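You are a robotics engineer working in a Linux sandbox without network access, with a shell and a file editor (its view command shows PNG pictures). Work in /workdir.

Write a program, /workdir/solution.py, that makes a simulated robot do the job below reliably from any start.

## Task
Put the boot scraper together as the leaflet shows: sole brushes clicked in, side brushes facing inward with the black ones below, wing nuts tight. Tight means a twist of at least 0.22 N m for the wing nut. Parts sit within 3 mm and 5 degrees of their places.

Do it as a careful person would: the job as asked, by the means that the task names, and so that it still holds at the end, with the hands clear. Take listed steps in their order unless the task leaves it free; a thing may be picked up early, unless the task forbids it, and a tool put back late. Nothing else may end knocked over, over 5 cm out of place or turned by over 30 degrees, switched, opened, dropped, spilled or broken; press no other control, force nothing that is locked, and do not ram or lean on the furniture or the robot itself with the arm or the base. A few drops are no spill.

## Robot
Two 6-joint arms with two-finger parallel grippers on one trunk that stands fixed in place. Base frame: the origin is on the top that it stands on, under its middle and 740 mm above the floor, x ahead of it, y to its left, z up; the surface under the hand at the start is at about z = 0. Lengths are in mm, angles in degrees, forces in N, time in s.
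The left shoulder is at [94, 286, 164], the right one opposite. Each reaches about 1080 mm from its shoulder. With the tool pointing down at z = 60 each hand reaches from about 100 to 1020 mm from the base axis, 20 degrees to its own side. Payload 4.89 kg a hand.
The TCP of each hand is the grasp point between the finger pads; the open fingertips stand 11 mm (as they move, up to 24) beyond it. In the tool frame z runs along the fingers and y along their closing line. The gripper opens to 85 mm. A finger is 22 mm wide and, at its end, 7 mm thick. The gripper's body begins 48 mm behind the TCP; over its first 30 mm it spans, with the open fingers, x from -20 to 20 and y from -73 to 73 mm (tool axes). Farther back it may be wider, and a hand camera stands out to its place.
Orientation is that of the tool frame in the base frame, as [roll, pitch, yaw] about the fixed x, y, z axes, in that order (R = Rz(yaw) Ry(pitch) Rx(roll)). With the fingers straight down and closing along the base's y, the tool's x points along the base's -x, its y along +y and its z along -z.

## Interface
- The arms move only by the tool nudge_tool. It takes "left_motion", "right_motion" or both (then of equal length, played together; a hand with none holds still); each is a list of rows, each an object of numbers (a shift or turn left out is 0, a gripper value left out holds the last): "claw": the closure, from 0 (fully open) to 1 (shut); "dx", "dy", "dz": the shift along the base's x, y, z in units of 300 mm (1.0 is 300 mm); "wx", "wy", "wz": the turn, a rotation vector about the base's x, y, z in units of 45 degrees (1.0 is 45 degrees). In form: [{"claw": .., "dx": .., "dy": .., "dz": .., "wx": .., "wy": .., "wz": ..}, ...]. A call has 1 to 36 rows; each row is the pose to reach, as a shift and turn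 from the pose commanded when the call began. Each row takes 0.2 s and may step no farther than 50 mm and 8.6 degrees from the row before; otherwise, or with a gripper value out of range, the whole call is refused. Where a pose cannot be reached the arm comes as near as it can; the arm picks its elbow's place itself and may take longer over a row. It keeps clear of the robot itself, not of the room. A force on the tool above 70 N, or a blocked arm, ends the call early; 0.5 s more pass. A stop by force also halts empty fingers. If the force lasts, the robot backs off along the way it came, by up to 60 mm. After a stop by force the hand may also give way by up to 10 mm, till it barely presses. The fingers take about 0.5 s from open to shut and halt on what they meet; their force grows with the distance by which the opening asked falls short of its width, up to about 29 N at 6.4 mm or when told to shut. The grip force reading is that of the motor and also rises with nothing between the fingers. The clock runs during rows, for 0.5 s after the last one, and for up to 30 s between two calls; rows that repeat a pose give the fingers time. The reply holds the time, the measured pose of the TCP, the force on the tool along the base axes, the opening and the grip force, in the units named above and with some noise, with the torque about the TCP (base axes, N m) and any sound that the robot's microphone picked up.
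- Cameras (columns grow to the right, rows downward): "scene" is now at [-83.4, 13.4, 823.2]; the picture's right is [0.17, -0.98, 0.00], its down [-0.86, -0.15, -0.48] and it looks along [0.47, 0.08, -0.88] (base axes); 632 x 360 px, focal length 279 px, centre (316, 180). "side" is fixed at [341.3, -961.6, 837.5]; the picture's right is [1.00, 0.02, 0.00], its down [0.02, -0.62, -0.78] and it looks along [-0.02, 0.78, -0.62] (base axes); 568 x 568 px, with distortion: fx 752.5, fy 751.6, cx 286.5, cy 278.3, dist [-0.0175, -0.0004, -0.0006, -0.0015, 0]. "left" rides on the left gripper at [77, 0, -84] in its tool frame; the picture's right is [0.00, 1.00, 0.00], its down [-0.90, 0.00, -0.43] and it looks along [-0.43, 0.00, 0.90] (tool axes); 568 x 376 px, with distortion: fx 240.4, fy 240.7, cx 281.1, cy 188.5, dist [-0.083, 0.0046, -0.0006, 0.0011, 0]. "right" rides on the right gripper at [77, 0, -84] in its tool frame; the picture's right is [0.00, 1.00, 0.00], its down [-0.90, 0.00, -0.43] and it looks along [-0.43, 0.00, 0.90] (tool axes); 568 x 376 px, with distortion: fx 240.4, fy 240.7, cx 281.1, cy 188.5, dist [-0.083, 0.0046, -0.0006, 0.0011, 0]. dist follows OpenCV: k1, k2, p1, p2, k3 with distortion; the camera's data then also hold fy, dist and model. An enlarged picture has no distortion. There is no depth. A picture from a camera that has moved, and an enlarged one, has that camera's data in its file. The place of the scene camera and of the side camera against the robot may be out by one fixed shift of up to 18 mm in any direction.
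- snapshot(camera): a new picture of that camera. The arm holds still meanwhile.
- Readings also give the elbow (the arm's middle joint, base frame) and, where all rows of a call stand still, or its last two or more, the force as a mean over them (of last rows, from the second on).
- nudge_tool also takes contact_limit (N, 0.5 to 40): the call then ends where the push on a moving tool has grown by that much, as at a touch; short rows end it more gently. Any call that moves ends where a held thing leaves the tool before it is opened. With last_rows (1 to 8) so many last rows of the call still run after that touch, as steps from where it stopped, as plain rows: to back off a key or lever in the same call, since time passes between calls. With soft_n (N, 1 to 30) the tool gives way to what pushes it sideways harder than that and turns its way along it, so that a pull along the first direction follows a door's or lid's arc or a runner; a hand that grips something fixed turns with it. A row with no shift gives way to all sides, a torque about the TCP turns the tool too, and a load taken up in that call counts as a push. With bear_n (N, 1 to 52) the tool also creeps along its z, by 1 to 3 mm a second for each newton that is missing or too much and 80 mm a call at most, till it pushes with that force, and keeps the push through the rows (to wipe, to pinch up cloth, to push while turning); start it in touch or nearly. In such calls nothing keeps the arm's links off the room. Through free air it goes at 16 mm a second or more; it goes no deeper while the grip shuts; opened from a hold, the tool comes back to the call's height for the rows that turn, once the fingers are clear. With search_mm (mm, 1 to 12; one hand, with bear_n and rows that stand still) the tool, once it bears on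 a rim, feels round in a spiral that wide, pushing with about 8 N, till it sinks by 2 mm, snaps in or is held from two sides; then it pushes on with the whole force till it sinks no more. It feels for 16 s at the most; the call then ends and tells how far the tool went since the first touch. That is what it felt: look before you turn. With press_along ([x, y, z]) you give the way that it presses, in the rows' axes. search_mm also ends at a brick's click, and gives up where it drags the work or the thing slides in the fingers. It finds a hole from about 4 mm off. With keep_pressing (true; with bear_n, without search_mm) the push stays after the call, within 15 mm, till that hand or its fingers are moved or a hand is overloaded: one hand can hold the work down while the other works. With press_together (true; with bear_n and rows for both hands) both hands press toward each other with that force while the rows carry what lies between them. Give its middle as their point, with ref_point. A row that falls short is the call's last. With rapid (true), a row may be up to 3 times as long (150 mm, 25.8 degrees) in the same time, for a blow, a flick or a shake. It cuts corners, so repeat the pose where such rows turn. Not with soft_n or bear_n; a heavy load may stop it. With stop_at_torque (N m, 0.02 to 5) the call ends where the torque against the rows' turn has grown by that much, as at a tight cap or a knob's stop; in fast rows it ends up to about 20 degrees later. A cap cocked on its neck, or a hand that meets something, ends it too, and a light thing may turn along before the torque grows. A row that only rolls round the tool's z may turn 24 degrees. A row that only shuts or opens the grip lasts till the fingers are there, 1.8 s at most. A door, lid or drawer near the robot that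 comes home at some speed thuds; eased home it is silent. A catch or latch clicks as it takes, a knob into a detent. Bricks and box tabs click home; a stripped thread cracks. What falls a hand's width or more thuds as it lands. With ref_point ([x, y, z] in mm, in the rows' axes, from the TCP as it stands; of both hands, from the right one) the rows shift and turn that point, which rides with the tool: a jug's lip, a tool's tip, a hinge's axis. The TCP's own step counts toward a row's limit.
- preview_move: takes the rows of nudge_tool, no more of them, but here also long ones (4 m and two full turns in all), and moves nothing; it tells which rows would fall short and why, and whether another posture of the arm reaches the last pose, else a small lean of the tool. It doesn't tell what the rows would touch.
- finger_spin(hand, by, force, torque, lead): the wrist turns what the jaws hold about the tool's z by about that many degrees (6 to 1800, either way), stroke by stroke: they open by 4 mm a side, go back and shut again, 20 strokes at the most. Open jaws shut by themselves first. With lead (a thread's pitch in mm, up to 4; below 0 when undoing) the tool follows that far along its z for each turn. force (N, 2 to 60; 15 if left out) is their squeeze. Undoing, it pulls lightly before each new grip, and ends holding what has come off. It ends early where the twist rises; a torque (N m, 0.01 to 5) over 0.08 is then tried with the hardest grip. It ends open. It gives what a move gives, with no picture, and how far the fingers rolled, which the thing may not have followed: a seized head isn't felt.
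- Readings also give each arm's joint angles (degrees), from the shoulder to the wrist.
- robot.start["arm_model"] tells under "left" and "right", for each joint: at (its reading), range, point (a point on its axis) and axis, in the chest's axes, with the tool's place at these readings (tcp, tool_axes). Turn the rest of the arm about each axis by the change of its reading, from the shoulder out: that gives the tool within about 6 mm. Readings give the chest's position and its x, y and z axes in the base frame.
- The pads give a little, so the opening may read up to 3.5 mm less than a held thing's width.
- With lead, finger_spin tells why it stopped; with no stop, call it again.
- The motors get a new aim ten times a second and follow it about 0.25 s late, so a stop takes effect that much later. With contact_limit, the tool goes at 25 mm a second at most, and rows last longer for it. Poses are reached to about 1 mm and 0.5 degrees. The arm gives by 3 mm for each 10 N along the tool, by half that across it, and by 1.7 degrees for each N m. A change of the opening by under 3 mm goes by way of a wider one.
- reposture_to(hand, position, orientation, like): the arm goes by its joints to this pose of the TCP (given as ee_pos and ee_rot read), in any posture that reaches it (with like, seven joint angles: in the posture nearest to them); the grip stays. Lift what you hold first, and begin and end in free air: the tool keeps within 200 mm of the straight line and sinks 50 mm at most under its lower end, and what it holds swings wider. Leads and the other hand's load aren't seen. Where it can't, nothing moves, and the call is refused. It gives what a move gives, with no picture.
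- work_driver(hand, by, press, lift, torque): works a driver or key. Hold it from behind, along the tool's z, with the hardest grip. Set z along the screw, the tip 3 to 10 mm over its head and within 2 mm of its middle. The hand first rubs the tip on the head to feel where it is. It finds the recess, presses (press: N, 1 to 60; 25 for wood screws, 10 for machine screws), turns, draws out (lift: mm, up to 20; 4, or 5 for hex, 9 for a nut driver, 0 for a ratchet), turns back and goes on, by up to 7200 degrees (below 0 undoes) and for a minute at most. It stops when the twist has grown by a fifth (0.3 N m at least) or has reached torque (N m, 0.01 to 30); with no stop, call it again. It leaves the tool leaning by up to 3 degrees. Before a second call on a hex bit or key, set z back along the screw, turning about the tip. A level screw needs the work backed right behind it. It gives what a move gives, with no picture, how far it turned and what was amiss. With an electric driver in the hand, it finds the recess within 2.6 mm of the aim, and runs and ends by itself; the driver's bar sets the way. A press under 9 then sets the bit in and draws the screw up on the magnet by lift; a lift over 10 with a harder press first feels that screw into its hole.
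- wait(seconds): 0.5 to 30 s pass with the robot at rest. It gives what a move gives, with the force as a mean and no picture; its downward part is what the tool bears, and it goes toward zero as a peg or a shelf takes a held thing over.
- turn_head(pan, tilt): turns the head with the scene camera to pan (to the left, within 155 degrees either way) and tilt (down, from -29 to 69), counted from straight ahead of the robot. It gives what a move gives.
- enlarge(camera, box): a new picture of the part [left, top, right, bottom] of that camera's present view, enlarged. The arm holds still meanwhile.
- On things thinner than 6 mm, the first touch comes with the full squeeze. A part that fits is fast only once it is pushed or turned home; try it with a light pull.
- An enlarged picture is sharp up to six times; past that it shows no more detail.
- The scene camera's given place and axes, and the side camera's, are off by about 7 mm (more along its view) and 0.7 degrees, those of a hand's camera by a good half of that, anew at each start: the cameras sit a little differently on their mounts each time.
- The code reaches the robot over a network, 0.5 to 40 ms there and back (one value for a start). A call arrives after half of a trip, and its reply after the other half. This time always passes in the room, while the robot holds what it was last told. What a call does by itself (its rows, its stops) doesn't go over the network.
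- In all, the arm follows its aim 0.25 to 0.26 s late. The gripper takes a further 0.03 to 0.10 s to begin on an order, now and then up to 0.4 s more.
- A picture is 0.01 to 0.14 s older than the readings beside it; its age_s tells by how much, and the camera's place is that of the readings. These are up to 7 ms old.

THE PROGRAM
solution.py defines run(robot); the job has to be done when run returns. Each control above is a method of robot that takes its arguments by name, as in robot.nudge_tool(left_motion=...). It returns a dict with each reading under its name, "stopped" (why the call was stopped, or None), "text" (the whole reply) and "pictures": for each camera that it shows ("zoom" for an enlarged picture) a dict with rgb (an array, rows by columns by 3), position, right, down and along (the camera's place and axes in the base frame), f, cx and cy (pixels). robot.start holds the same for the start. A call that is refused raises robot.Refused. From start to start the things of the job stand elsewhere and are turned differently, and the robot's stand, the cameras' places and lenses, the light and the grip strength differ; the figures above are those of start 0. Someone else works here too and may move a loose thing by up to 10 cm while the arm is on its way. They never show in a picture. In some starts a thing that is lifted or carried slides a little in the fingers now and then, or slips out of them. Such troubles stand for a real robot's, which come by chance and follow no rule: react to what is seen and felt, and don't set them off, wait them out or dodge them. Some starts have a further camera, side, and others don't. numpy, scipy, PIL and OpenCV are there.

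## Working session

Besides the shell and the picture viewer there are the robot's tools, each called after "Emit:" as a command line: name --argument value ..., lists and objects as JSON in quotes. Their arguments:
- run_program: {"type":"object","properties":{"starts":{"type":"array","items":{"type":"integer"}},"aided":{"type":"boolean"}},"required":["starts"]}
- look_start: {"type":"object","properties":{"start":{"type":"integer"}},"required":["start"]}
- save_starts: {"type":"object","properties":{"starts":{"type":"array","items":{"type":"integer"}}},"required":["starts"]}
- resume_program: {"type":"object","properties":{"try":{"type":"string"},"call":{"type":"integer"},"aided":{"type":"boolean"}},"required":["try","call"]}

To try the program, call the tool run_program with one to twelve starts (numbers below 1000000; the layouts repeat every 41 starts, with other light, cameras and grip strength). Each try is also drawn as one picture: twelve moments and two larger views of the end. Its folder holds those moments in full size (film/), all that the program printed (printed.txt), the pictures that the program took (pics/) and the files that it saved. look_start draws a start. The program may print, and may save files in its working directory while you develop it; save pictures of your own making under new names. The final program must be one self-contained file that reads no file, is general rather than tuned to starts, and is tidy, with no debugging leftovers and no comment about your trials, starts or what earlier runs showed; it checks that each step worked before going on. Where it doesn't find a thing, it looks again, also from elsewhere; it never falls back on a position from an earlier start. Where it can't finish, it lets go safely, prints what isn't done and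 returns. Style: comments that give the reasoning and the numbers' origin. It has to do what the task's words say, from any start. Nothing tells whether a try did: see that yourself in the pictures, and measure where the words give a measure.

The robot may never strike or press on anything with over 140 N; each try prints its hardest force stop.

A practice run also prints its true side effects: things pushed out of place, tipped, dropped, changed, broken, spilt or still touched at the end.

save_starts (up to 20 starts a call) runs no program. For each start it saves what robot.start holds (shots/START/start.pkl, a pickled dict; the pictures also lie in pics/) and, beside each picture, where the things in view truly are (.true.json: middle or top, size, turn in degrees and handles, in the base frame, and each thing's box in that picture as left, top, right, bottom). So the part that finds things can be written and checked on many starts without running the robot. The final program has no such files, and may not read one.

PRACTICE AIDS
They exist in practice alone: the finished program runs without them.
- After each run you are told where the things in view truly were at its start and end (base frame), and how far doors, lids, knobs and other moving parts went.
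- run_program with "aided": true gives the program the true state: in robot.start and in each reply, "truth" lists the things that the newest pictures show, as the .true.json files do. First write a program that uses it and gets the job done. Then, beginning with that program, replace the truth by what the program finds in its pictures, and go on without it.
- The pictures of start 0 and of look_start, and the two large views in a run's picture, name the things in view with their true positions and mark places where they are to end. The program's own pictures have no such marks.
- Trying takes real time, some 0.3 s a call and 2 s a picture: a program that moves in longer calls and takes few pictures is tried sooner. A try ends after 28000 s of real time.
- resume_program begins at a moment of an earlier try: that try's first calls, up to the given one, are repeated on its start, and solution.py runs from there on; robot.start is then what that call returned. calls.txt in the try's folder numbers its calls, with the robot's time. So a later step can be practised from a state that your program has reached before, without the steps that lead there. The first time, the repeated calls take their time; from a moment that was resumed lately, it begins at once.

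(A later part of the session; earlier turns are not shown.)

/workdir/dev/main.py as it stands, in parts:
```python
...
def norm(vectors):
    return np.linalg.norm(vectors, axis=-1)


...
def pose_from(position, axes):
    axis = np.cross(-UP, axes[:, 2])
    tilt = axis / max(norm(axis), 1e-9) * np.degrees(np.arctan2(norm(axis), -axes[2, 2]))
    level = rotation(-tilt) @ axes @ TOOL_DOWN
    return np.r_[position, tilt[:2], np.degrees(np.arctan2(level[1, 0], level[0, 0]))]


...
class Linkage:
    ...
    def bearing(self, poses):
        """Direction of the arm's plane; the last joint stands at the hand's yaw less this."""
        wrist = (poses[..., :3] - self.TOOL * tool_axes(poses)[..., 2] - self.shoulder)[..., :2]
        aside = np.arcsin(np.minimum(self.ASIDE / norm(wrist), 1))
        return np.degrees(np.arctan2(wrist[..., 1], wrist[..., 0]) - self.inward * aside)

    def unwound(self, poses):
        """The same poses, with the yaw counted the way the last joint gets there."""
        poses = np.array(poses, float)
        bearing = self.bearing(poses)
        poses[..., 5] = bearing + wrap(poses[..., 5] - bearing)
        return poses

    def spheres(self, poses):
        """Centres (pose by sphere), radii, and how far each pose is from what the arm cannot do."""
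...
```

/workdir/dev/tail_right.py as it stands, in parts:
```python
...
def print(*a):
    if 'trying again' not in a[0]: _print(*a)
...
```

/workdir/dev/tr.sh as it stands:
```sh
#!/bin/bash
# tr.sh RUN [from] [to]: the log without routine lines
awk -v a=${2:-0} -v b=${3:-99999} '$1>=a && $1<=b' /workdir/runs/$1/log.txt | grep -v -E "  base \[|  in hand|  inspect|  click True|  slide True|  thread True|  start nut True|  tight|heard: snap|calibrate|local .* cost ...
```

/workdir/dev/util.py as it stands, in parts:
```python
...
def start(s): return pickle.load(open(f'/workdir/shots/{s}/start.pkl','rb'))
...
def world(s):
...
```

```bash
cd /workdir; W=200 dev/tr.sh 025_start131 0 520 | grep -v FITTED; echo; W=200 dev/tr.sh 025_start134 200 720 | grep -v FITTED
```

```text
 72 67 survey [736. 536.] 14 [('sole', 408, 504, 0.63)] 15
 72 67 PICK right sole bru (219 -276 z0 y13) 0.87 o 57 cost 28
 89 132 PUT *sole bru (145 -144 z0 y315) 1.00
 89 132 CLOSE *sole bru (145 -144 z0 y315) 1.00
 97 142 round [ 145. -144.] 45 ['*sole bru (146 -143 z0 y135) 0.89 t-e [-1.2 1.2] dz 0.0 yaw 0.3 tilt 0']
 97 142 PICK right sole bru (146 -143 z0 y135) 0.89 o 52 cost 0
 118 184 PICK left sole bru (408 504 z0 y170) 0.63 o 56 cost 97.63
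 127 210 ! [] stopped in row 3 (left hand): the force on the tool passed its limit at 70 N (the readings are from after the stop); the commanded pose is now the measured one
 129 213 T pick_up : what the fingers hold does not come up like a sole brush
 131 217 search sole brush [405.9 499.6]
 142 236 round [405.9 499.6] 120 ['*sole bru (410 518 z0 y168) 0.99 t-e [-0.8 1.9] dz 0.0 yaw -0.1 tilt 0']
 142 236 known ['*sole bru (410 518 z0 y168) 0.99']
 142 236 CLOSE *sole bru (410 518 z0 y168) 0.99
 150 248 round [409.6 518.1] 45 ['*sole bru (410 518 z0 y168) 0.98 t-e [-0.7 1.5] dz 0.0 yaw 0.4 tilt 0']
 150 248 PICK left sole bru (410 518 z0 y168) 0.98 o 56 cost 168.27
 172 312 PUT *sole bru (145 -119 z0 y270) 1.00
 172 312 CLOSE *sole bru (145 -119 z0 y270) 1.00
 183 328 round [ 145. -119.] 45 ['*sole bru (145 -126 z0 y90) 0.96 t-e [-1.1 -1.8] dz 0.0 yaw 0.5 tilt 0']
 183 328 PICK right sole bru (145 -126 z0 y90) 0.96 o 52 cost 0
 208 372 PICK right scraper (477 65 z0 y101) 1.00 o 30 cost 19.17
 236 417 PICK right sleeve (585 -233 z0 y0) 1.00 o 36 cost 0
 245 440 ! [] stopped in row 14 (right hand): the held thing left the tool; the commanded pose is now the measured one
 246 441 T pick_up : the sleeve has slipped out of the fingers
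 248 444 search sleeve [ 586.2 -232.4]
 256 456 round [ 586.2 -232.4] 120 ['*sleeve (586 -233 z0 y0) 1.00 t-e [-0.5 -0.4] dz 0.0 yaw 0.0 tilt 0']
 256 456 known ['sleeve (479 -68 z0 y0) 1.00', 'sleeve (486 162 z0 y0) 1.00', 'sleeve (451 423 z0 y0) 1.00', '*sleeve (586 -233 z0 y0) 1.00']
 256 456 CLOSE *sleeve (586 -233 z0 y0) 1.00
 264 468 round [ 585.5 -232.6] 45 ['*sleeve (585 -232 z0 y0) 1.00 t-e [-0.2 -0.7] dz 0.0 yaw 0.0 tilt 0']
 264 468 PICK right sleeve (479 -68 z0 y0) 1.00 o 36 cost 0
 285 513 PICK right sleeve (486 162 z0 y0) 1.00 o 36 cost 0
 307 553 PICK right sleeve (585 -232 z0 y0) 1.00 o 36 cost 0
 315 571 ! ['heard: thud'] None
 316 572 ! [] stopped in row 3 (right hand): the held thing left the tool; the commanded pose is now the measured one
 316 572 T pick_up : the sleeve has slipped out of the fingers
 316 572 search sleeve [ 584.9 -233.2]
 324 584 round [ 584.9 -233.2] 120 ['*L.sleeve (513 -233 z0 y91) 0.99 t-e [0.4 0. ] dz -1.0 yaw -0.2 tilt 90']
 324 584 known ['sleeve (451 423 z0 y0) 1.00', '*L.sleeve (513 -233 z0 y91) 0.99']
 324 584 CLOSE *L.sleeve (513 -233 z0 y91) 0.99
 332 597 round [ 513. -233.4] 45 ['*L.sleeve (513 -233 z0 y91) 0.99 t-e [0. 0.1] dz -1.0 yaw -0.3 tilt 90']
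 332 597 PICK left *L.sleeve (513 -233 z0 y91) 0.99 o 34 cost -100
 343 641 ! ['heard: thud'] None
 344 642 ! [] stopped in row 2 (left hand): the held thing left the tool; the commanded pose is now the measured one
 344 642 T put_down : the sleeve has slipped out of the fingers
 344 642 search sleeve [481.7 133.4]
 352 654 round [481.7 133.4] 120 ['*L.sleeve (383 109 z12 y104) 0.71 t-e [-0.1 -0.2] dz 0.0 yaw -0.8 tilt 90', '*L.sleeve (403 62 z78 y128) 0.52 true-est [-0.4 0.8] dz -60.0 yaw -50.2 tilt 0']
 352 654 known ['sleeve (451 423 z0 y0) 1.00', '*L.sleeve (383 109 z12 y104) 0.71']
 352 654 CLOSE *L.sleeve (383 109 z12 y104) 0.71
 360 672 round [382.8 109.1] 45 ['*L.sleeve (383 110 z14 y103) 0.91 t-e [-0.9 -0.1] dz -2.4 yaw 0.4 tilt 90']
 360 672 PICK left *L.sleeve (383 110 z14 y103) 0.91 o 34 cost 56.24
 373 722 PUT *L.sleeve (120 6 z0 y225) 1.00
 373 722 CLOSE *L.sleeve (120 6 z0 y225) 1.00
 382 735 round [120. 6.] 45 ['*L.sleeve (120 7 z0 y49) 0.95 t-e [-0.1 -0.6] dz -1.0 yaw -3.6 tilt 90']
 382 735 PICK left *L.sleeve (120 7 z0 y49) 0.95 o 34 cost 12
 400 798 PUT *L.sleeve (445 -69 z0 y0) 1.00
 400 798 CLOSE *L.sleeve (445 -69 z0 y0) 1.00
 408 807 round [445. -69.] 45 ['*L.sleeve (445 -69 z0 y0) 0.97 t-e [0. 0.1] dz -1.0 yaw -0.0 tilt 90']
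 408 807 PICK left *L.sleeve (445 -69 z0 y0) 0.97 o 34 cost -78.55
 422 857 PUT *sleeve (470 181 z0 y0) 1.00
 422 857 CLOSE *sleeve (470 181 z0 y0) 1.00
 430 866 round [470. 181.] 45 ['*sleeve (470 183 z0 y0) 1.00 ']
 430 866 PICK left sleeve (470 183 z0 y0) 1.00 o 36 cost 0
 454 912 PICK right sleeve (451 423 z0 y0) 1.00 o 36 cost 12
 470 965 PUT sleeve (120 56 z0 y135) 1.00
 470 965 PICK right sleeve (120 56 z0 y135) 1.00 o 36 cost 0
 501 1017 PICK right black si (350 -169 z0 y357) 0.89 o 66 cost 0

 222 376 PICK left sleeve (398 478 z0 y0) 1.00 o 36 cost 47.62
 252 429 PICK left sleeve (571 384 z0 y0) 1.00 o 36 cost 49.31
 258 450 T pick_up : the hand met something
 260 454 search sleeve [570.6 383.7]
 271 475 round [570.6 383.7] 120 ['*sleeve (571 384 z0 y0) 1.00 t-e [0.1 0.3] dz 0.0 yaw 0.0 tilt 0']
 271 475 known ['*sleeve (571 384 z0 y0) 1.00']
 271 475 CLOSE *sleeve (571 384 z0 y0) 1.00
 279 489 round [570.9 383.7] 45 ['*sleeve (571 384 z0 y0) 0.95 t-e [0.1 0.1] dz 0.0 yaw 0.0 tilt 0']
 279 489 PICK left sleeve (571 384 z0 y0) 0.95 o 36 cost 64.05
 295 538 PUT *sleeve (120 104 z0 y315) 1.00
 295 538 CLOSE *sleeve (120 104 z0 y315) 1.00
 304 547 round [120. 104.] 45 ['*sleeve (119 103 z0 y0) 1.00 t-e [-0.3 -0.2] dz 0.0 yaw 0.0 tilt 0']
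 304 547 PICK right sleeve (119 103 z0 y0) 1.00 o 36 cost 0
 331 597 PICK right black si (288 -139 z0 y-1) 0.80 o 66 cost 1.21
 359 648 PICK right black si (222 309 z0 y176) 0.76 o 66 cost 28.46
 372 688 ! [] stopped in row 12 (right hand): the held thing left the tool; the commanded pose is now the measured one
 373 689 T put_down : the black side brush has slipped out of the fingers
 373 689 search black side brush [ 269.8 -170.5]
 381 696 round [ 269.8 -170.5] 120 ['*black si (239 -167 z0 y0) 0.80 t-e [ 0. -2.] dz 0.0 yaw -0.2 tilt 3']
 381 696 known ['*black si (239 -167 z0 y0) 0.80']
 381 696 CLOSE *black si (239 -167 z0 y0) 0.80
 389 712 round [ 239. -167.] 45 ['*black si (239 -167 z0 y-0) 0.87 t-e [-0.2 -1.6] dz 0.0 yaw 0.0 tilt 3']
 389 712 PICK right black si (239 -167 z0 y-0) 0.87 o 66 cost 45.66
 407 745 T line_up : the black side brush has slid in the fingers
 411 759 ! [] stopped in row 17 (right hand): the held thing left the tool; the commanded pose is now the measured one
 412 760 T put_down : the black side brush has slipped out of the fingers
 414 764 search black side brush [121.8 -97.8]
 422 771 round [121.8 -97.8] 120 ['*black si (129 -98 z0 y90) 0.87 t-e [-1.3 -0.3] dz 0.0 yaw -0.1 tilt 3']
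 422 771 known ['*black si (129 -98 z0 y90) 0.87']
 422 771 CLOSE *black si (129 -98 z0 y90) 0.87
 430 797 round [128.7 -97.7] 45 ['*black si (128 -98 z0 y90) 0.81 t-e [-1. -0.8] dz 0.0 yaw -0.2 tilt 3']
 430 797 PICK right black si (128 -98 z0 y90) 0.81 o 66 cost 0
 458 846 PICK right yellow s (276 393 z0 y180) 0.79 o 66 cost 0
 471 867 ! [] stopped in row 14 (right hand): the held thing left the tool; the commanded pose is now the measured one
 472 868 T pick_up : the yellow side brush has slipped out of the fingers
 472 868 search yellow side brush [276.1 390.5]
 483 889 round [276.1 390.5] 120 ['*yellow s (275 390 z0 y180) 0.86 t-e [-0.3 -1.3] dz 0.0 yaw 0.1 tilt 3']
 483 889 known ['yellow s (275 -55 z0 y180) 0.84', '*yellow s (275 390 z0 y180) 0.86']
 483 889 CLOSE *yellow s (275 390 z0 y180) 0.86
 491 903 round [274.7 389.7] 45 ['*yellow s (275 390 z0 y180) 0.80 t-e [-0. -0.5] dz 0.0 yaw -0.0 tilt 3']
 491 903 PICK left yellow s (275 -55 z0 y180) 0.84 o 66 cost 1.19
 521 950 PICK right yellow s (275 390 z0 y180) 0.80 o 66 cost 0
 542 986 T line_up : the yellow side brush has slid in the fingers
 552 1012 PUT *yellow s (270 329 z0 y180) 1.00
 552 1012 CLOSE *yellow s (270 329 z0 y180) 1.00
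 562 1031 round [270. 329.] 45 ['*yellow s (271 329 z0 y180) 0.92 t-e [-0.1 0.3] dz 0.0 yaw 0.0 tilt 0']
 562 1031 PICK right yellow s (271 329 z0 y180) 0.92 o 66 cost 0
 596 1091 PICK right wing nut (414 300 z0 y119) 1.00 o 34 cost 0
 687 1226 PICK right wing nut (445 -110 z0 y72) 0.95 o 34 cost 0
```

```bash
cd /workdir; awk '$1>=118 && $1<=131' runs/025_start131/all.txt | cut -c1-260; echo; awk '$1>=202 && $1<=211' runs/025_start124/all.txt | cut -c1-260; cat dev/t32.py; cat dev/util.py | head -80
```

```text
   118 183.8 r r14  [270.7, 101.7, 176.0] [-180.0, -0.1, -83.0] F [0.2, 0.0, 0.0] M [-0.01, -0.02, 0.0] w 44.1  
 118   184 FITTED sole brush (-31, 21)
 118   184 PICK left sole bru (408 504 z0 y170) 0.63 local [  0.    7.5  37.8 -30.    0.    0. ] open 56 cost 97.63
   119 190.1 r r14  [309.0, -319.0, 620.5] [180.0, 0.2, -179.9] F [0.2, 0.8, -0.5] M [0.01, -0.02, 0.02] w 44.1  
   120 194.6 l r20  [385.5, 456.3, 280.8] [-161.9, 14.5, -46.7] F [0.5, -0.4, 0.6] M [-0.02, -0.02, -0.01] w 56.6  
   121 197.8 l r13  [405.7, 495.9, 180.5] [-150.1, 0.1, -9.9] F [0.5, -0.2, -0.2] M [0.01, 0.01, -0.03] w 56.6  
   122 201.7 l r12 {'contact_limit': 7.0} [407.7, 496.5, 107.8] [-149.7, -0.2, -9.9] F [0.3, -0.5, 0.0] M [0.03, 0.03, -0.01] w 56.6  
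 123   202   inspect [0.  2.9] -2.70 true-est [0.9 2. ] dz 0.0 yaw 2.6 tilt 0
   124 204.3 l r8 {'contact_limit': 7.0} [406.9, 499.4, 77.5] [-149.9, 0.1, -12.7] F [0.4, 0.3, -0.1] M [0.0, 0.0, -0.01] w 56.6  
   125 207.1 l r9 {'contact_limit': 7.0} [406.4, 499.6, 37.9] [-149.9, 0.0, -12.7] F [0.2, 0.3, -0.5] M [-0.03, 0.03, 0.0] w 56.6  
   126 208.6 l r1  [407.0, 499.1, 40.6] [-150.1, -0.3, -12.6] F [-0.9, -3.0, 7.8] M [-0.16, 0.02, 0.0] w 41.0  
   127 209.6 l r4 {'contact_limit': 12} [406.2, 499.5, 47.0] [-150.0, -0.3, -12.5] F [-1.1, 0.8, 7.8] M [-0.01, 0.07, 0.01] w 34.5 stopped in row 3 (left hand): the force on the tool passed its limit at 70 N (the readings are from after the  
 127   210    ! [] stopped in row 3 (left hand): the force on the tool passed its limit at 70 N (the readings are from after the stop); the commanded pose is now the measured one
   128 210.8 l r3  [406.3, 499.5, 47.0] [-149.9, -0.3, -12.5] F [0.0, 0.2, 6.3] M [0.02, 0.04, 0.01] w 34.5  
   129 212.8 l r1  [406.3, 498.9, 47.9] [-150.0, -0.3, -12.5] F [-0.4, -1.0, 0.2] M [-0.01, 0.0, 0.01] w 42.2  
 129   213 TROUBLE in pick_up : what the fingers hold does not come up like a sole brush
   130 213.7 l r1  [406.3, 498.8, 47.9] [-150.0, -0.3, -12.5] F [-1.0, -0.5, -0.3] M [0.0, -0.01, 0.04] w 50.0  
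   131 216.9 l r13  [406.5, 499.4, 178.1] [-150.0, -0.4, -12.5] F [0.9, 0.8, 0.3] M [-0.03, -0.02, -0.01] w 50.0  
 131   217 search sole brush [405.9 499.6]

 202   330   round [171.7 457.2] 45 ['*L.sole b (170 460 z0 y285) 0.87 true-est [ 0.4 -0.6] dz 0.0 yaw -0.2 tilt 96']
 202   330 PICK left *L.sole b (170 460 z0 y285) 0.87 local [-55.    7.5  37.8 -30.    0.    0. ] open 65 cost 132.94
   203 337.3 l r6  [322.9, 439.1, 198.0] [-173.9, -18.3, 131.7] F [-0.6, -0.4, -0.5] M [0.03, 0.0, 0.03] w 65.6  
   204 340.4 l r13  [161.8, 516.5, 178.2] [-149.9, 0.0, 105.2] F [-0.3, 0.0, 0.6] M [-0.03, 0.0, -0.01] w 65.6  
   205 345.6 l r16 {'contact_limit': 7.0} [162.8, 514.1, 79.7] [-149.9, 0.0, 105.2] F [0.1, -0.3, 0.8] M [-0.01, -0.02, -0.01] w 65.6  
   206 346.5 l r1  [163.3, 515.2, 78.9] [-150.3, 0.0, 105.2] F [-0.1, 0.0, -0.1] M [0.02, -0.04, -0.02] w 65.6  
   207 347.4 l r9 {'contact_limit': 4} [163.4, 515.2, 78.8] [-150.3, 0.1, 105.2] F [-0.8, -0.1, -0.5] M [0.02, 0.0, 0.0] w 65.6  
   208 348.2 l r1  [163.5, 515.0, 85.3] [-150.4, 0.1, 105.2] F [0.1, 0.0, -0.2] M [-0.05, -0.03, 0.01] w 65.6  
   209 349.3 l r1  [163.5, 514.9, 86.4] [-150.4, 0.0, 105.2] F [-0.2, -0.2, 0.1] M [0.01, 0.0, -0.02] w 0.0  
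 209   349 TROUBLE in pick_up : the fingers did not close on the sole brush
   210 350.2 l r1  [163.5, 514.9, 86.3] [-150.4, 0.0, 105.2] F [0.4, 0.1, -0.1] M [-0.03, -0.02, 0.04] w 7.9  
   211 353.2 l r12  [161.8, 514.5, 177.5] [-150.5, 0.0, 105.2] F [-0.1, -0.6, -0.9] M [-0.03, -0.01, -0.04] w 7.9  
 211   353 search sole brush [170.5 459.6]
from util import *; import main as M, sys
P=run_pics(sys.argv[1]); a,b=int(sys.argv[2]),int(sys.argv[3])
L=[p for p in P if a<=p.n<=b][:8]
print([(p.n,p.tag) for p in L])
save('a',grid([drawn(p) for p in L],int(sys.argv[4]) if len(sys.argv)>4 else 2,(568,376)))
import numpy as np, cv2, pickle, json, glob, os
from scipy.spatial.transform import Rotation as Rot
def project(pic,P):
    P=np.atleast_2d(P)-pic['position']
    z=P@pic['along']; x=P@pic['right']/z; y=P@pic['down']/z
    bad=z<=0
    if 'dist' in pic and pic['dist'] is not None:
        k1,k2,p1,p2,k3=pic['dist']; r2=x*x+y*y; g=1+k1*r2+k2*r2*r2; bad|=r2>3.5
        x,y=x*g+2*p1*x*y+p2*(r2+2*x*x), y*g+p1*(r2+2*y*y)+2*p2*x*y
    o=np.c_[pic['f']*x+pic['cx'],pic.get('fy',pic['f'])*y+pic['cy']]; o[bad]=-1e4
    return o
def rays(pic,uv):
    uv=np.atleast_2d(np.array(uv,float))
    K=np.array([[pic['f'],0,pic['cx']],[0,pic.get('fy',pic['f']),pic['cy']],[0,0,1]])
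    n=cv2.undistortPointsIter(uv[:,None],K,np.array(pic.get('dist',np.zeros(5)),float),None,None,(3,40,1e-9))[:,0]
    return n[:,:1]*pic['right']+n[:,1:]*pic['down']+pic['along']
def onplane(pic,uv,z):
    d=rays(pic,uv); return pic['position']+d*((z-pic['position'][2])/d[:,2:])
def ortho(pic,x0,x1,y0,y1,res,z=0):
    xs=np.arange(x1,x0,-res); ys=np.arange(y1,y0,-res)
    X,Y=np.meshgrid(xs,ys,indexing='ij')
    uv=project(pic,np.c_[X.ravel(),Y.ravel(),np.full(X.size,z)]).reshape(*X.shape,2).astype(np.float32)
    return cv2.remap(pic['rgb'],uv[...,0],uv[...,1],cv2.INTER_LINEAR)
def loadpic(path):
    d=json.load(open(path[:-4]+'.json'))
    d={k:(np.array(v,float) if isinstance(v,list) else v) for k,v in d.items()}
    d['rgb']=cv2.imread(path)[:,:,::-1].copy(); return d
def start(s): return pickle.load(open(f'/workdir/shots/{s}/start.pkl','rb'))
def truth(s):
    T={}
    for f in glob.glob(f'/workdir/shots/{s}/pics/*.true.json'):
        for t in json.load(open(f))['things']: T[(t['name'],tuple(t['centre']))]=t
    return list(T.values())
def grid(ims,n,size=None):
    if size: ims=[cv2.resize(i,size,interpolation=cv2.INTER_AREA) for i in ims]
    ims=[np.dstack([i]*3) if i.ndim==2 else i for i in ims]
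    while len(ims)%n: ims.append(np.zeros_like(ims[0]))
    return np.vstack([np.hstack(ims[i:i+n]) for i in range(0,len(ims),n)])
def save(name,im): cv2.imwrite('/workdir/v/'+name+'.png',im[:,:,::-1] if im.ndim==3 else im)
def unpack(d,cams):
    import main as M
    p=M.Picture.__new__(M.Picture)
    p.rgb=cv2.imdecode(d['img'],1); p.camera=cams[d['side']]
    p.given_place,p.given_axes,p.focal,p.centre,p.distortion=d['place'],d['axes'],d['focal'],d['centre'],d['dist']
    p.hidden=np.unpackbits(d['hidden'])[:p.rgb.shape[0]*p.rgb.shape[1]].reshape(p.rgb.shape[:2])*255
    p.meta=d; return p
NAMES={'sole brush':'SOLE','scraper bar':'BAR','spacer sleeve':'SLEEVE','stiff side brush':'BLACK','soft side brush':'YELLOW','wing nut':'NUT','scraper base':'BASE'}
def thing_of(t):
    import main as M
    k=getattr(M,NAMES[t['name']])
    return M.Thing(k,np.array(t['centre'][:2],float),t['yaw']-(90 if k in (M.SOLE,M.BLACK,M.YELLOW) else 0),t['foot_top_z'][0])
def load(path):
    import main as M
    D=pickle.load(open(path,'rb')); cams={'left':M.Camera(),'right':M.Camera()}
    P=[unpack(d,cams) for d in D['pics']]
    for p in P:
        if p.meta['tag']=='first': M.learn_table_tint(p)
    things=[]
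    for t in D['truth']:
        t=thing_of(t)
        if not any(o.kind is t.kind and np.linalg.norm(o.xy-t.xy)<10 for o in things): things.append(t)
    return P,things,cams
def world(s):
    import main as M
    d=pickle.load(open('/workdir/dev/rooms.pkl','rb'))[s]; room=M.Room(); room.corner,room.fixtures,room.clutter=d['corner'],d['fixtures'],d['clutter']
    K={k.name:k for k in list(M.KIT)+[M.BASE]}; T=[M.Thing(K[n],xy,yaw) for n,xy,yaw in d['things']]
    room.base=[t for t in T if t.kind is M.BASE][0]; room.loose=[t for t in T if t.kind is not M.BASE]
    class R: pass
    R.start=start(s); R.start.setdefault('text','')
    L,Rr=M.Hand(R,'left',room),M.Hand(R,'right',room); L.other,Rr.other=Rr,L
    return room,(L,Rr)
def run_pics(run):
    import main as M
    K=kinds(); out=[]
    for d in pickle.load(open(f'/workdir/runs/{run}/data.pkl','rb')):
        cam=M.Camera(); cam.mount=d['mount']; cam.table_tint=d['tint']; p=unpack(d,{d['side']:cam})
        for key in('base','held','arg'):
            v=d.get(key); setattr(p,key,M.Thing(K[v[0]],v[1],v[2],v[3]) if isinstance(v,tuple) else v)
        p.tag,p.n,p.pose=d['tag'],d['n'],d['pose']; out.append(p)
    return out
```

```bash
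cd /workdir/dev; cat > t44.py <<'EOF'
from util import *; import main as M
from scipy.spatial.transform import Rotation
room,(L,R)=world(1)
import pickle
s=start(1); print(s['arm_model']['left']['point'][0], s['chest position'])
for p,r in (([163.4,515.2,78.8],[-150.3,0.1,105.2]),([163.4,515.2,69],[-150.3,0.1,105.2]),([163.4,515.2,38],[-150.3,0.1,105.2])):
    pose=L.arm.unwound(M.pose_from(np.array(p),Rotation.from_euler('xyz',r,degrees=True).as_matrix()))
    c,rad,slack=L.arm.spheres(pose)
    print(pose,slack,L.arm.bearing(pose))
    g=M.norm(c[0][:,None]-c[0][None])-rad[:,None]-rad[None]
    for name,sl in (('root',slice(0,6)),('upper',slice(6,16)),('elbow',slice(16,19)),('fore',slice(19,29))):
        print(name,[round(g[sl,a:b].min(),0) for a,b in((29,32),(32,35),(35,38),(38,39),(39,40),(40,48))])
EOF
python3 t44.py; grep -n "^207\b\|^ *207 " ../runs/025_start124/calls.txt | cut -c1-400; awk '$1>=238 && $1<=243 || $1>=272 && $1<=287' ../runs/025_start124/all.txt | cut -c1-170
```

```text
[60.0, 420.0, 0.0] [-0.0, -0.1, 163.9]
[163.4        515.2         78.8         -7.87472168  28.63717595
 -74.82651453] [9.52867681] 62.0775542783864
root [np.float64(79.0), np.float64(95.0), np.float64(103.0), np.float64(137.0), np.float64(47.0), np.float64(35.0)]
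upper [np.float64(96.0), np.float64(84.0), np.float64(113.0), np.float64(171.0), np.float64(56.0), np.float64(77.0)]
elbow [np.float64(288.0), np.float64(278.0), np.float64(384.0), np.float64(479.0), np.float64(411.0), np.float64(410.0)]
fore [np.float64(-66.0), np.float64(41.0), np.float64(70.0), np.float64(117.0), np.float64(116.0), np.float64(80.0)]
[163.4        515.2         69.          -7.87472168  28.63717595
 -74.82651453] [11.20925788] 62.0775542783864
root [np.float64(72.0), np.float64(87.0), np.float64(100.0), np.float64(138.0), np.float64(46.0), np.float64(36.0)]
upper [np.float64(90.0), np.float64(77.0), np.float64(110.0), np.float64(171.0), np.float64(56.0), np.float64(78.0)]
elbow [np.float64(288.0), np.float64(278.0), np.float64(383.0), np.float64(481.0), np.float64(416.0), np.float64(413.0)]
fore [np.float64(-66.0), np.float64(41.0), np.float64(70.0), np.float64(117.0), np.float64(116.0), np.float64(80.0)]
[163.4        515.2         38.          -7.87472168  28.63717595
 -74.82651453] [9.652443] 62.0775542783864
root [np.float64(51.0), np.float64(63.0), np.float64(92.0), np.float64(138.0), np.float64(50.0), np.float64(35.0)]
upper [np.float64(70.0), np.float64(56.0), np.float64(103.0), np.float64(174.0), np.float64(60.0), np.float64(83.0)]
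elbow [np.float64(288.0), np.float64(279.0), np.float64(376.0), np.float64(487.0), np.float64(430.0), np.float64(421.0)]
fore [np.float64(-66.0), np.float64(41.0), np.float64(70.0), np.float64(117.0), np.float64(116.0), np.float64(80.0)]
207:207 347.4 s nudge_tool
   238 414.2 l r6  [319.6, 443.4, 201.4] [-171.1, -12.8, 132.0] F [-0.2, 0.3, -0.4] M [0.02, 0.02, -0.04] w 65.0  
   239 417.3 l r13  [162.7, 515.6, 178.7] [-150.3, 11.2, 108.5] F [0.1, 0.6, -0.2] M [-0.03, -0.02, 0.01] w 65.0  
   240 422.4 l r16 {'contact_limit': 7.0} [163.1, 516.7, 80.0] [-149.5, 11.7, 108.1] F [0.1, 0.2, 0.0] M [-0.02, 0.0, 0.0] w 65.0  
   241 423.4 l r9 {'contact_limit': 4} [162.4, 517.2, 72.9] [-149.5, 11.8, 108.2] F [0.4, -0.1, 0.7] M [0.01, -0.01, 0.0] w 65.0  
   242 424.1 l r1  [162.8, 516.8, 79.5] [-149.6, 11.7, 108.1] F [-0.5, 0.4, 0.6] M [-0.01, 0.0, -0.03] w 65.0  
   243 425.3 l r1  [162.8, 516.9, 79.4] [-149.2, 11.7, 108.2] F [-0.1, 0.4, -0.4] M [-0.01, 0.02, -0.02] w 0.1  
 243   425 TROUBLE in pick_up : the fingers did not close on the sole brush
   272 493.5 l r6  [321.0, 439.3, 200.0] [-174.3, -11.0, 132.0] F [0.1, 0.3, 0.3] M [0.02, 0.02, 0.0] w 62.6  
   273 496.6 l r13  [160.4, 520.9, 178.9] [-157.2, 11.6, 107.9] F [0.3, 0.1, -0.1] M [0.0, -0.05, -0.01] w 62.6  
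   274 501.5 l r16 {'contact_limit': 7.0} [161.2, 515.8, 83.6] [-156.7, 11.6, 107.5] F [-0.1, 0.7, -0.6] M [-0.01, 0.01, 0.01] w 62.6  
   275 502.2 l r1  [161.2, 515.8, 83.7] [-156.7, 11.6, 107.5] F [0.1, 0.2, -0.4] M [0.0, 0.01, 0.04] w 62.6  
   276 502.9 l r1  [161.2, 515.8, 83.7] [-156.7, 11.6, 107.5] F [0.4, -0.1, 0.0] M [0.02, 0.02, 0.02] w 62.6  
   277 503.7 l r1  [161.2, 515.8, 83.7] [-156.7, 11.6, 107.5] F [0.4, -0.4, -0.4] M [0.01, -0.02, 0.0] w 62.6  
   278 504.4 l r1  [161.2, 515.8, 83.7] [-156.7, 11.6, 107.5] F [0.3, 0.0, 0.1] M [0.03, 0.01, 0.03] w 62.6  
   279 505.2 l r1  [161.2, 515.8, 83.7] [-156.7, 11.6, 107.5] F [0.6, -0.2, 0.3] M [-0.02, 0.01, 0.01] w 62.6  
   280 505.9 l r1  [161.2, 515.8, 83.7] [-156.7, 11.6, 107.5] F [-0.1, -0.8, 0.3] M [0.04, -0.02, 0.04] w 62.6  
   281 506.7 l r1  [161.2, 515.8, 83.7] [-156.7, 11.6, 107.5] F [0.8, -0.2, 0.4] M [-0.02, -0.01, 0.0] w 62.6  
   282 507.4 l r1  [161.2, 515.8, 83.7] [-156.7, 11.6, 107.5] F [0.5, -0.3, 0.0] M [0.0, -0.01, -0.01] w 62.6  
   283 508.1 l r1  [161.2, 515.8, 83.7] [-156.7, 11.6, 107.5] F [0.4, -0.9, -0.2] M [-0.04, -0.03, 0.0] w 62.6  
   284 508.9 l r1  [161.2, 515.8, 83.7] [-156.7, 11.6, 107.5] F [-0.4, -0.6, 0.6] M [-0.01, 0.02, 0.03] w 62.6  
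   285 509.6 l r9 {'contact_limit': 4} [161.2, 515.8, 83.7] [-156.7, 11.6, 107.5] F [-0.2, 0.4, 1.0] M [0.01, 0.01, -0.01] w 62.6  
   286 510.4 l r1  [161.2, 515.9, 89.9] [-156.7, 11.6, 107.5] F [-0.6, -0.6, 1.0] M [-0.01, 0.02, -0.03] w 62.6  
   287 511.5 l r1  [161.2, 515.8, 89.8] [-156.7, 11.6, 107.5] F [-0.9, 0.5, 0.5] M [0.01, -0.01, 0.01] w 0.1  
 287   512 TROUBLE in pick_up : the fingers did not close on the sole brush
```

```bash
cd /workdir; awk '$1>=446 && $1<=470' runs/025_start133/all.txt | cut -c1-200; awk '$1>=752 && $1<=775' runs/025_start133/all.txt | cut -c1-200;  awk '$1>=252 && $1<=259' runs/025_start134/all.txt | cut -c1-230
```

```text
   446 731.5 r r7  [374.8, 350.5, 181.7] [180.0, 0.2, 23.1] F [0.2, 1.0, 0.0] M [0.0, 0.03, 0.0] w 34.0  
   447 735.9 r r13 {'contact_limit': 7.0} [372.7, 349.8, 97.4] [179.9, -0.3, 23.4] F [0.5, 0.3, 0.1] M [0.02, 0.0, 0.04] w 34.0  
 448   736   inspect [-0.1 -0.7] 0.28 true-est [-0.2 -0.2] dz -0.5 yaw 0.4 tilt 0
   449 738.9 r r9 {'contact_limit': 7.0} [375.1, 351.9, 52.6] [-180.0, 0.3, 23.4] F [-0.4, 1.0, -0.1] M [-0.01, -0.01, 0.0] w 34.0  
   450 739.7 r r1  [373.6, 351.0, 52.4] [-179.7, -0.2, 23.8] F [0.0, 0.3, -0.9] M [-0.04, -0.01, 0.0] w 34.0  
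   451 741.7 r r7 {'contact_limit': 7.0} [374.1, 350.2, 27.6] [179.8, -0.1, 23.8] F [-0.7, 0.1, 0.2] M [-0.01, -0.03, 0.0] w 34.0  
   452 742.7 r r1  [374.2, 350.5, 27.4] [179.9, 0.3, 23.3] F [-0.1, 0.2, 0.2] M [-0.04, -0.01, 0.03] w 34.0  
   453 743.4 r r1  [373.7, 351.3, 27.0] [179.9, 0.2, 23.5] F [-0.7, -0.4, 0.2] M [0.0, -0.02, -0.01] w 34.0  
   454 744.1 r r1  [373.7, 351.1, 26.8] [-179.9, -0.3, 23.8] F [-0.1, 0.5, 0.4] M [0.0, 0.02, -0.02] w 34.0  
   455 745.0 r r1  [373.7, 351.1, 26.7] [-179.9, -0.3, 23.8] F [0.5, -0.7, 0.6] M [0.02, -0.01, 0.02] w 0.0  
 455   745 TROUBLE in pick_up : the fingers did not close on the wing nut
   456 745.9 r r1  [373.7, 351.1, 26.7] [-179.9, -0.3, 23.8] F [-0.5, -0.7, -0.9] M [0.0, -0.02, 0.0] w 7.9  
   457 749.3 r r14  [374.1, 350.7, 176.7] [-179.9, -0.3, 23.8] F [-1.0, -0.8, 0.3] M [-0.01, 0.01, 0.0] w 7.9  
 457   749 search wing nut [373.9 350.7]
   458 750.6 r r3  [320.1, 329.4, 249.6] [-179.9, -12.7, 20.2] F [-0.1, -0.1, 0.3] M [0.01, -0.01, 0.02] w 7.9  
   460 752.1 r r4  [429.1, 319.2, 244.4] [-167.7, 10.9, 21.0] F [0.5, -0.2, 0.2] M [0.0, -0.03, -0.01] w 7.9  
   462 755.5 r r13  [306.9, 379.8, 238.8] [167.5, -13.0, 21.4] F [-1.0, -0.5, 0.5] M [-0.03, 0.01, 0.02] w 7.9  
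   464 757.4 r r6  [275.0, 257.0, 208.7] [-154.0, -24.0, -5.6] F [0.5, 0.1, -0.2] M [-0.03, 0.0, -0.01] w 7.9  
 465   757   round [373.9 350.7] 120 ['*wing nut (411 390 z0 y4) 0.97 true-est [ 0.6 -0.6] dz -0.5 yaw 1.4 tilt 0']
 465   757   known ['wing nut (462 -52 z0 y59) 1.00', 'wing nut (426 335 z0 y75) 1.00', 'wing nut (550 -255 z0 y171) 1.00', '*wing nut (411 390 z0 y4) 0.97']
 465   757 CLOSE *wing nut (411 390 z0 y4) 0.97
   466 761.4 r r5  [355.0, 389.7, 183.9] [179.4, -13.3, 0.2] F [-0.8, 0.4, 0.1] M [-0.04, 0.03, 0.0] w 7.9  
   468 764.7 r r13  [432.8, 362.0, 177.2] [-167.6, 11.1, 21.0] F [0.1, -0.7, 1.3] M [0.01, 0.02, 0.0] w 7.9  
   470 768.2 r r14  [319.3, 388.6, 180.0] [167.4, -24.7, 22.8] F [0.9, -0.4, 0.1] M [-0.04, -0.01, -0.03] w 7.9  
   752 1189.8 l r1  [282.1, -8.7, 120.2] [-179.6, 0.2, 120.0] F [-0.5, -0.7, -0.8] M [-0.04, 0.02, 0.01] w 50.7  
   753 1192.3 l r10  [281.8, -9.1, 179.8] [-179.6, 0.2, 120.0] F [-0.1, -0.5, -0.3] M [-0.02, -0.04, 0.02] w 50.7  
 753  1192 FITTED wing nut (np.float64(95.0), np.float64(-35.0))
 753  1192 PICK left wing nut (462 -52 z0 y59) 1.00 local [-13.6   0.   29.9  -0.  -24.    0. ] open 34 cost 31.35
   754 1203.0 l r18  [455.0, -62.1, 180.2] [-179.9, 23.9, -120.3] F [0.8, 0.0, -0.3] M [0.01, 0.03, -0.02] w 34.2  
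   755 1207.2 l r13 {'contact_limit': 7.0} [454.3, -64.7, 100.0] [-180.0, 23.9, -121.0] F [-1.0, 0.6, 0.1] M [-0.02, 0.0, -0.01] w 34.2  
 756  1207   inspect [0.6 0.3] -0.50 true-est [-0.1  0.1] dz -0.5 yaw 0.1 tilt 0
   757 1210.2 l r9 {'contact_limit': 7.0} [454.3, -63.3, 55.7] [-180.0, 23.9, -121.0] F [-0.4, 0.7, 0.3] M [0.01, 0.01, -0.05] w 34.2  
   758 1212.2 l r7 {'contact_limit': 7.0} [457.2, -64.4, 28.5] [179.6, 24.2, -121.1] F [-0.6, -0.7, -0.5] M [0.0, -0.03, -0.01] w 34.2  
   759 1212.9 l r1  [455.5, -63.7, 30.3] [-179.7, 24.2, -121.2] F [-1.2, -0.3, -0.4] M [0.03, -0.02, 0.03] w 34.2  
   760 1213.7 l r1  [454.7, -63.8, 29.8] [-179.8, 24.2, -121.2] F [0.5, 0.4, -0.5] M [0.03, 0.01, -0.01] w 34.2  
   761 1214.6 l r1  [454.9, -65.0, 32.8] [-179.9, 23.9, -121.3] F [0.0, -0.5, 5.2] M [0.0, -0.04, -0.04] w 4.1  
 761  1215 TROUBLE in pick_up : the fingers did not close on the wing nut
   762 1215.9 l r1  [454.9, -65.1, 32.8] [-179.9, 23.9, -121.3] F [0.1, -0.1, -0.4] M [0.01, 0.01, -0.01] w 11.8  
   763 1219.2 l r14  [453.9, -63.4, 177.6] [-179.9, 23.8, -121.3] F [1.3, -0.4, -0.4] M [-0.02, 0.01, 0.0] w 11.8  
 763  1219 search wing nut [462.2 -52. ]
   764 1221.1 l r6  [491.3, -3.1, 269.9] [-180.0, -12.7, -120.1] F [-0.6, 0.0, -0.1] M [0.01, 0.01, 0.0] w 11.8  
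   766 1224.2 l r12  [565.1, -16.2, 250.1] [155.4, -12.7, -96.9] F [0.6, 0.5, -0.3] M [-0.03, 0.0, 0.01] w 11.8  
   768 1226.5 l r8  [430.7, 80.6, 234.6] [-154.4, -24.0, -125.5] F [-0.4, 0.0, 1.0] M [-0.02, 0.01, 0.0] w 11.8  
   770 1228.8 l r7  [440.9, -86.8, 273.1] [179.9, 11.3, -120.0] F [0.5, -0.5, 0.1] M [0.01, -0.03, -0.02] w 11.8  
 771  1229   round [462.2 -52. ] 120 ['*wing nut (465 -50 z0 y59) 0.85 true-est [-0.4  0.7] dz -0.5 yaw -0.2 tilt 0']
 771  1229   known ['*wing nut (465 -50 z0 y59) 0.85']
 771  1229 CLOSE *wing nut (465 -50 z0 y59) 0.85
   772 1235.9 l r4  [493.9, -5.4, 183.8] [179.9, -13.4, -120.1] F [0.5, -0.4, 0.2] M [-0.04, -0.01, 0.0] w 11.8  
   774 1238.5 l r9  [511.3, 7.3, 177.2] [156.0, -0.7, -59.8] F [-0.9, 0.2, -0.7] M [0.01, 0.02, 0.0] w 11.8  
   252 428.8 l r13  [339.6, 35.3, 178.4] [-179.8, 0.1, 180.0] F [0.0, 0.7, -0.8] M [0.0, -0.01, -0.01] w 25.6  
 252   429 FITTED sleeve (np.float64(95.0), np.float64(65.0))
 252   429 PICK left sleeve (571 384 z0 y0) 1.00 local [  1.7   2.9  28.7 -10.4   6.   60. ] open 36 cost 49.31
   253 438.5 l r18  [572.0, 385.4, 201.0] [-180.0, -11.9, -120.0] F [-0.5, -0.6, 0.0] M [-0.01, 0.03, -0.04] w 35.6  
   254 440.4 l r7  [572.5, 387.2, 180.3] [-180.0, -11.9, -120.0] F [0.1, -0.2, 0.1] M [0.01, 0.0, 0.03] w 35.6  
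   255 444.8 l r13 {'contact_limit': 7.0} [572.1, 387.0, 98.5] [-180.0, -11.9, -120.0] F [0.1, -0.5, 0.5] M [0.01, -0.01, 0.06] w 35.6  
 256   445   inspect [-0.2 -0.1] 0.00 true-est [ 0.5 -0.2] dz 0.0 yaw 0.0 tilt 0
   257 447.5 l r8 {'contact_limit': 7.0} [572.6, 387.0, 61.7] [-179.8, -12.3, -120.0] F [1.0, 0.6, -0.1] M [0.01, -0.02, 0.03] w 35.6  
   258 449.6 l r8 {'contact_limit': 7.0} [573.0, 386.6, 34.3] [179.9, -12.0, -120.0] F [0.5, -0.2, -0.3] M [0.0, -0.03, 0.0] w 35.6 stopped in row 7 (left hand): the force on the tool changed by as much as was asked; the commanded
 258   450 TROUBLE in pick_up : the hand met something
   259 450.3 l r1  [573.0, 386.6, 34.2] [179.9, -12.0, -120.0] F [-0.3, 0.3, 0.4] M [-0.01, -0.02, 0.01] w 43.3  
```

```bash
cd /workdir/dev; cat drop_hooks.py; cat right_hooks.py; cat ed.py
```

```text
LIMIT=45; MAXT=3300; SEED=2
DONE=set()
def mode_of(hand):
    if 'rng' not in G:
        G['rng']=rng=np.random.default_rng(SEED+int(abs(hand.first_pose[:3]).sum()*10+abs(hand.other.first_pose[:3]).sum()*10))
        M={SOLE:'NABBC',BAR:'NNABBC',SLEEVE:'NNABBC',BLACK:'NNNBBC',YELLOW:'NNNBBC',NUT:'NNABBBC'}
        G['modes']={(k,i+1):str(rng.choice(list(M[k]))) for k in KIT for i in range(KIT[k])}
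    key=hand.grip.kind,hand.room.missing(hand.grip.kind)
    return G['modes'].pop(key,None)
def let_fall(hand,why):
    grip=hand.grip; hand.grip=None
    say('DROP',why,grip.kind.name,hand.pose)
    hand.hold(3,hand.width+8); hand.hold(3,0); hand.grip=grip
    hand.check_grip()
_line_up=line_up
def line_up(hand,place,yaw):
    mode=mode_of(hand); k=place.kind
    if mode=='A':
        for t in (35,-35,25,-25):
            p=hand.aim+np.r_[0,0,0,t*heading(hand.aim[5]),0]
            if hand.room_left(np.linspace(hand.aim,p,8)).min()>10: break
        else: p=hand.aim
        back=hand.aim; hand.line(p); 
        try: let_fall(hand,'A')
        finally: hand.line(back)
    if mode=='B':
        over=at_height(hand.grip.pose(place.on(hand.room.base,yaw)),TRAVEL_Z)
        for i in range(20):
            p=over+np.r_[G['rng'].normal(0,40,2),0,0,0,G['rng'].normal(0,15)]
            if hand.room_left(p)[0]>MARGIN: break
        else: p=over
        hand.travel(p); let_fall(hand,'B')
    home=_line_up(hand,place,yaw)
    if mode=='C':
        hand.line(hand.aim+lift(G['rng'].uniform(5,40)),step=8); let_fall(hand,'C')
    return home
def tighten(hand,first):
    hand.hold(1,50)

LIMIT=14; MAXT=1500
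def tip(hands,part,angle,first=(0,0)):
    room=hands[0].room; kind=part.kind
    opts=[]
    for hand in hands:
        for yaw,lean in ([first,(first[0]+180,-first[1])]):
            width=kind.length if yaw%180 else kind.width
            local=make_pose((0,0),0,yaw,lean)
            z=max(kind.height-14,3) if not lean else 5
            local[:3]=np.array([0,4*bool(lean),z])-tool_axes(local)@[-np.sign(lean)*9,0,fingertip(width)-3*bool(lean)]
            g=Grip(hand,kind,local,width+14,width,local,askew=True)
            gap=way_down_gap(hand,g.pose(part),g.opening,room.boxes(without=part))[0]
            if gap>2: opts.append((gap,g))
    if not opts: say('TIP no grip'); return None
    g=max(opts,key=lambda o:o[0])[1]; hand=g.hand
    pick_up(g,part)
    R=rotation([angle,0,0]); L=hand.grip.local
    new=pose_from(R@L[:3],R@tool_axes(L)); C=Thing(kind,np.zeros(2),0).corners()@R.T
    low=min(C[:,2].min(),from_tool(new,finger_points(hand.width+14).reshape(-1,3))[:,2].min())
    new[:3]-=np.r_[C.mean(0)[:2],low-3]
    g2=Grip(hand,kind,new,hand.width+14,hand.width,new)
    big=Kind('x',kind.length+20,90,40,0,0)
    spots=free_spots(room,big if kind.length>100 else replace(big,length=70,width=70)) or free_spots(room,kind)
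    for s in [replace(s,kind=kind,yaw=s.yaw+t) for s in spots for t in (0,180)]:
        pose=g2.pose(s)
        if way_down_gap(hand,pose,g2.opening,room.boxes())[0]>10 and hand.route(hand.aim,at_height(pose,TRAVEL_Z)): break
    else:
        say('TIP no spot'); put_down(hand); return None
    hand.travel(at_height(pose,TRAVEL_Z)); hand.creep(pose,5); hand.grip=None; hand.hold(3,hand.width+14)
    hand.line(hand.aim-np.r_[50*tool_axes(hand.aim)[:,2],0,0,0],step=5); hand.rise()
    say('TIPPED',nm(kind),angle,s.xy,s.yaw)
    return s
def settle_strays(hands,trouble):
    room=hands[0].room
    for i in range(9):
        try:
            if trouble is not None: recover(hands,trouble)
            trouble=None
            strays=[p for p in room.loose if p.astray]
            if not strays: say('RIGHTED in',i); return
            rescue(hands,max(strays,key=lambda p:p.score))
        except Trouble as e: trouble=e
    say('GAVE UP'); free_hands(hands)
    for p in room.loose:
        if p.astray: room.exchange(p); room.clutter.append(p.box())
def scenario(hands,kind,steps):
    room=hands[0].room; say('=== SCENARIO',kind.name,steps)
    if G['t']>MAXT: raise Enough()
    for part in [p for p in room.loose if p.kind is kind]:
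        s=tip(hands,part,*steps[0])
        if s is not None: break
    else: return
    for step in steps[1:]:
        f=look_round(hands,kind,s.xy,60)
        if not f or f[0].kind is not LYING[kind]: break
        room.loose.append(f[0]); s2=tip(hands,f[0],*step)
        if s2 is None: room.exchange(f[0]); break
        s=s2
    settle_strays(hands,PartLost('x',s))
def assemble(hands):
    rng=np.random.default_rng(int(abs(hands[0].first_pose[:3]).sum()*10))
    for kind,steps in SCEN:
        try: scenario(hands,kind,steps)
        except Trouble as e: say('SCENARIO TROUBLE',e); free_hands(hands)
SCEN=[(BAR,[(40,)]),(BLACK,[(65,)]),(SOLE,[(-55,),(-55,)]),(NUT,[(-90,(270,45)),(-90,(270,45))]),(BAR,[(-40,)]),(YELLOW,[(65,)])]
import re,os
os.chdir('/workdir/src')
def sub(f,a,b,n=1):
    s=open(f).read(); assert s.count(a)>=1,(f,a); open(f,'w').write(s.replace(a,b,n))
def func(f,name,new):
    s=open(f).read()
    m=re.search(r'^def %s\(.*?\n(?=\n\n\S|\n*\Z)'%name,s,re.S|re.M); assert m,name
    open(f,'w').write(s[:m.start()]+new.lstrip('\n')+s[m.end():])
```

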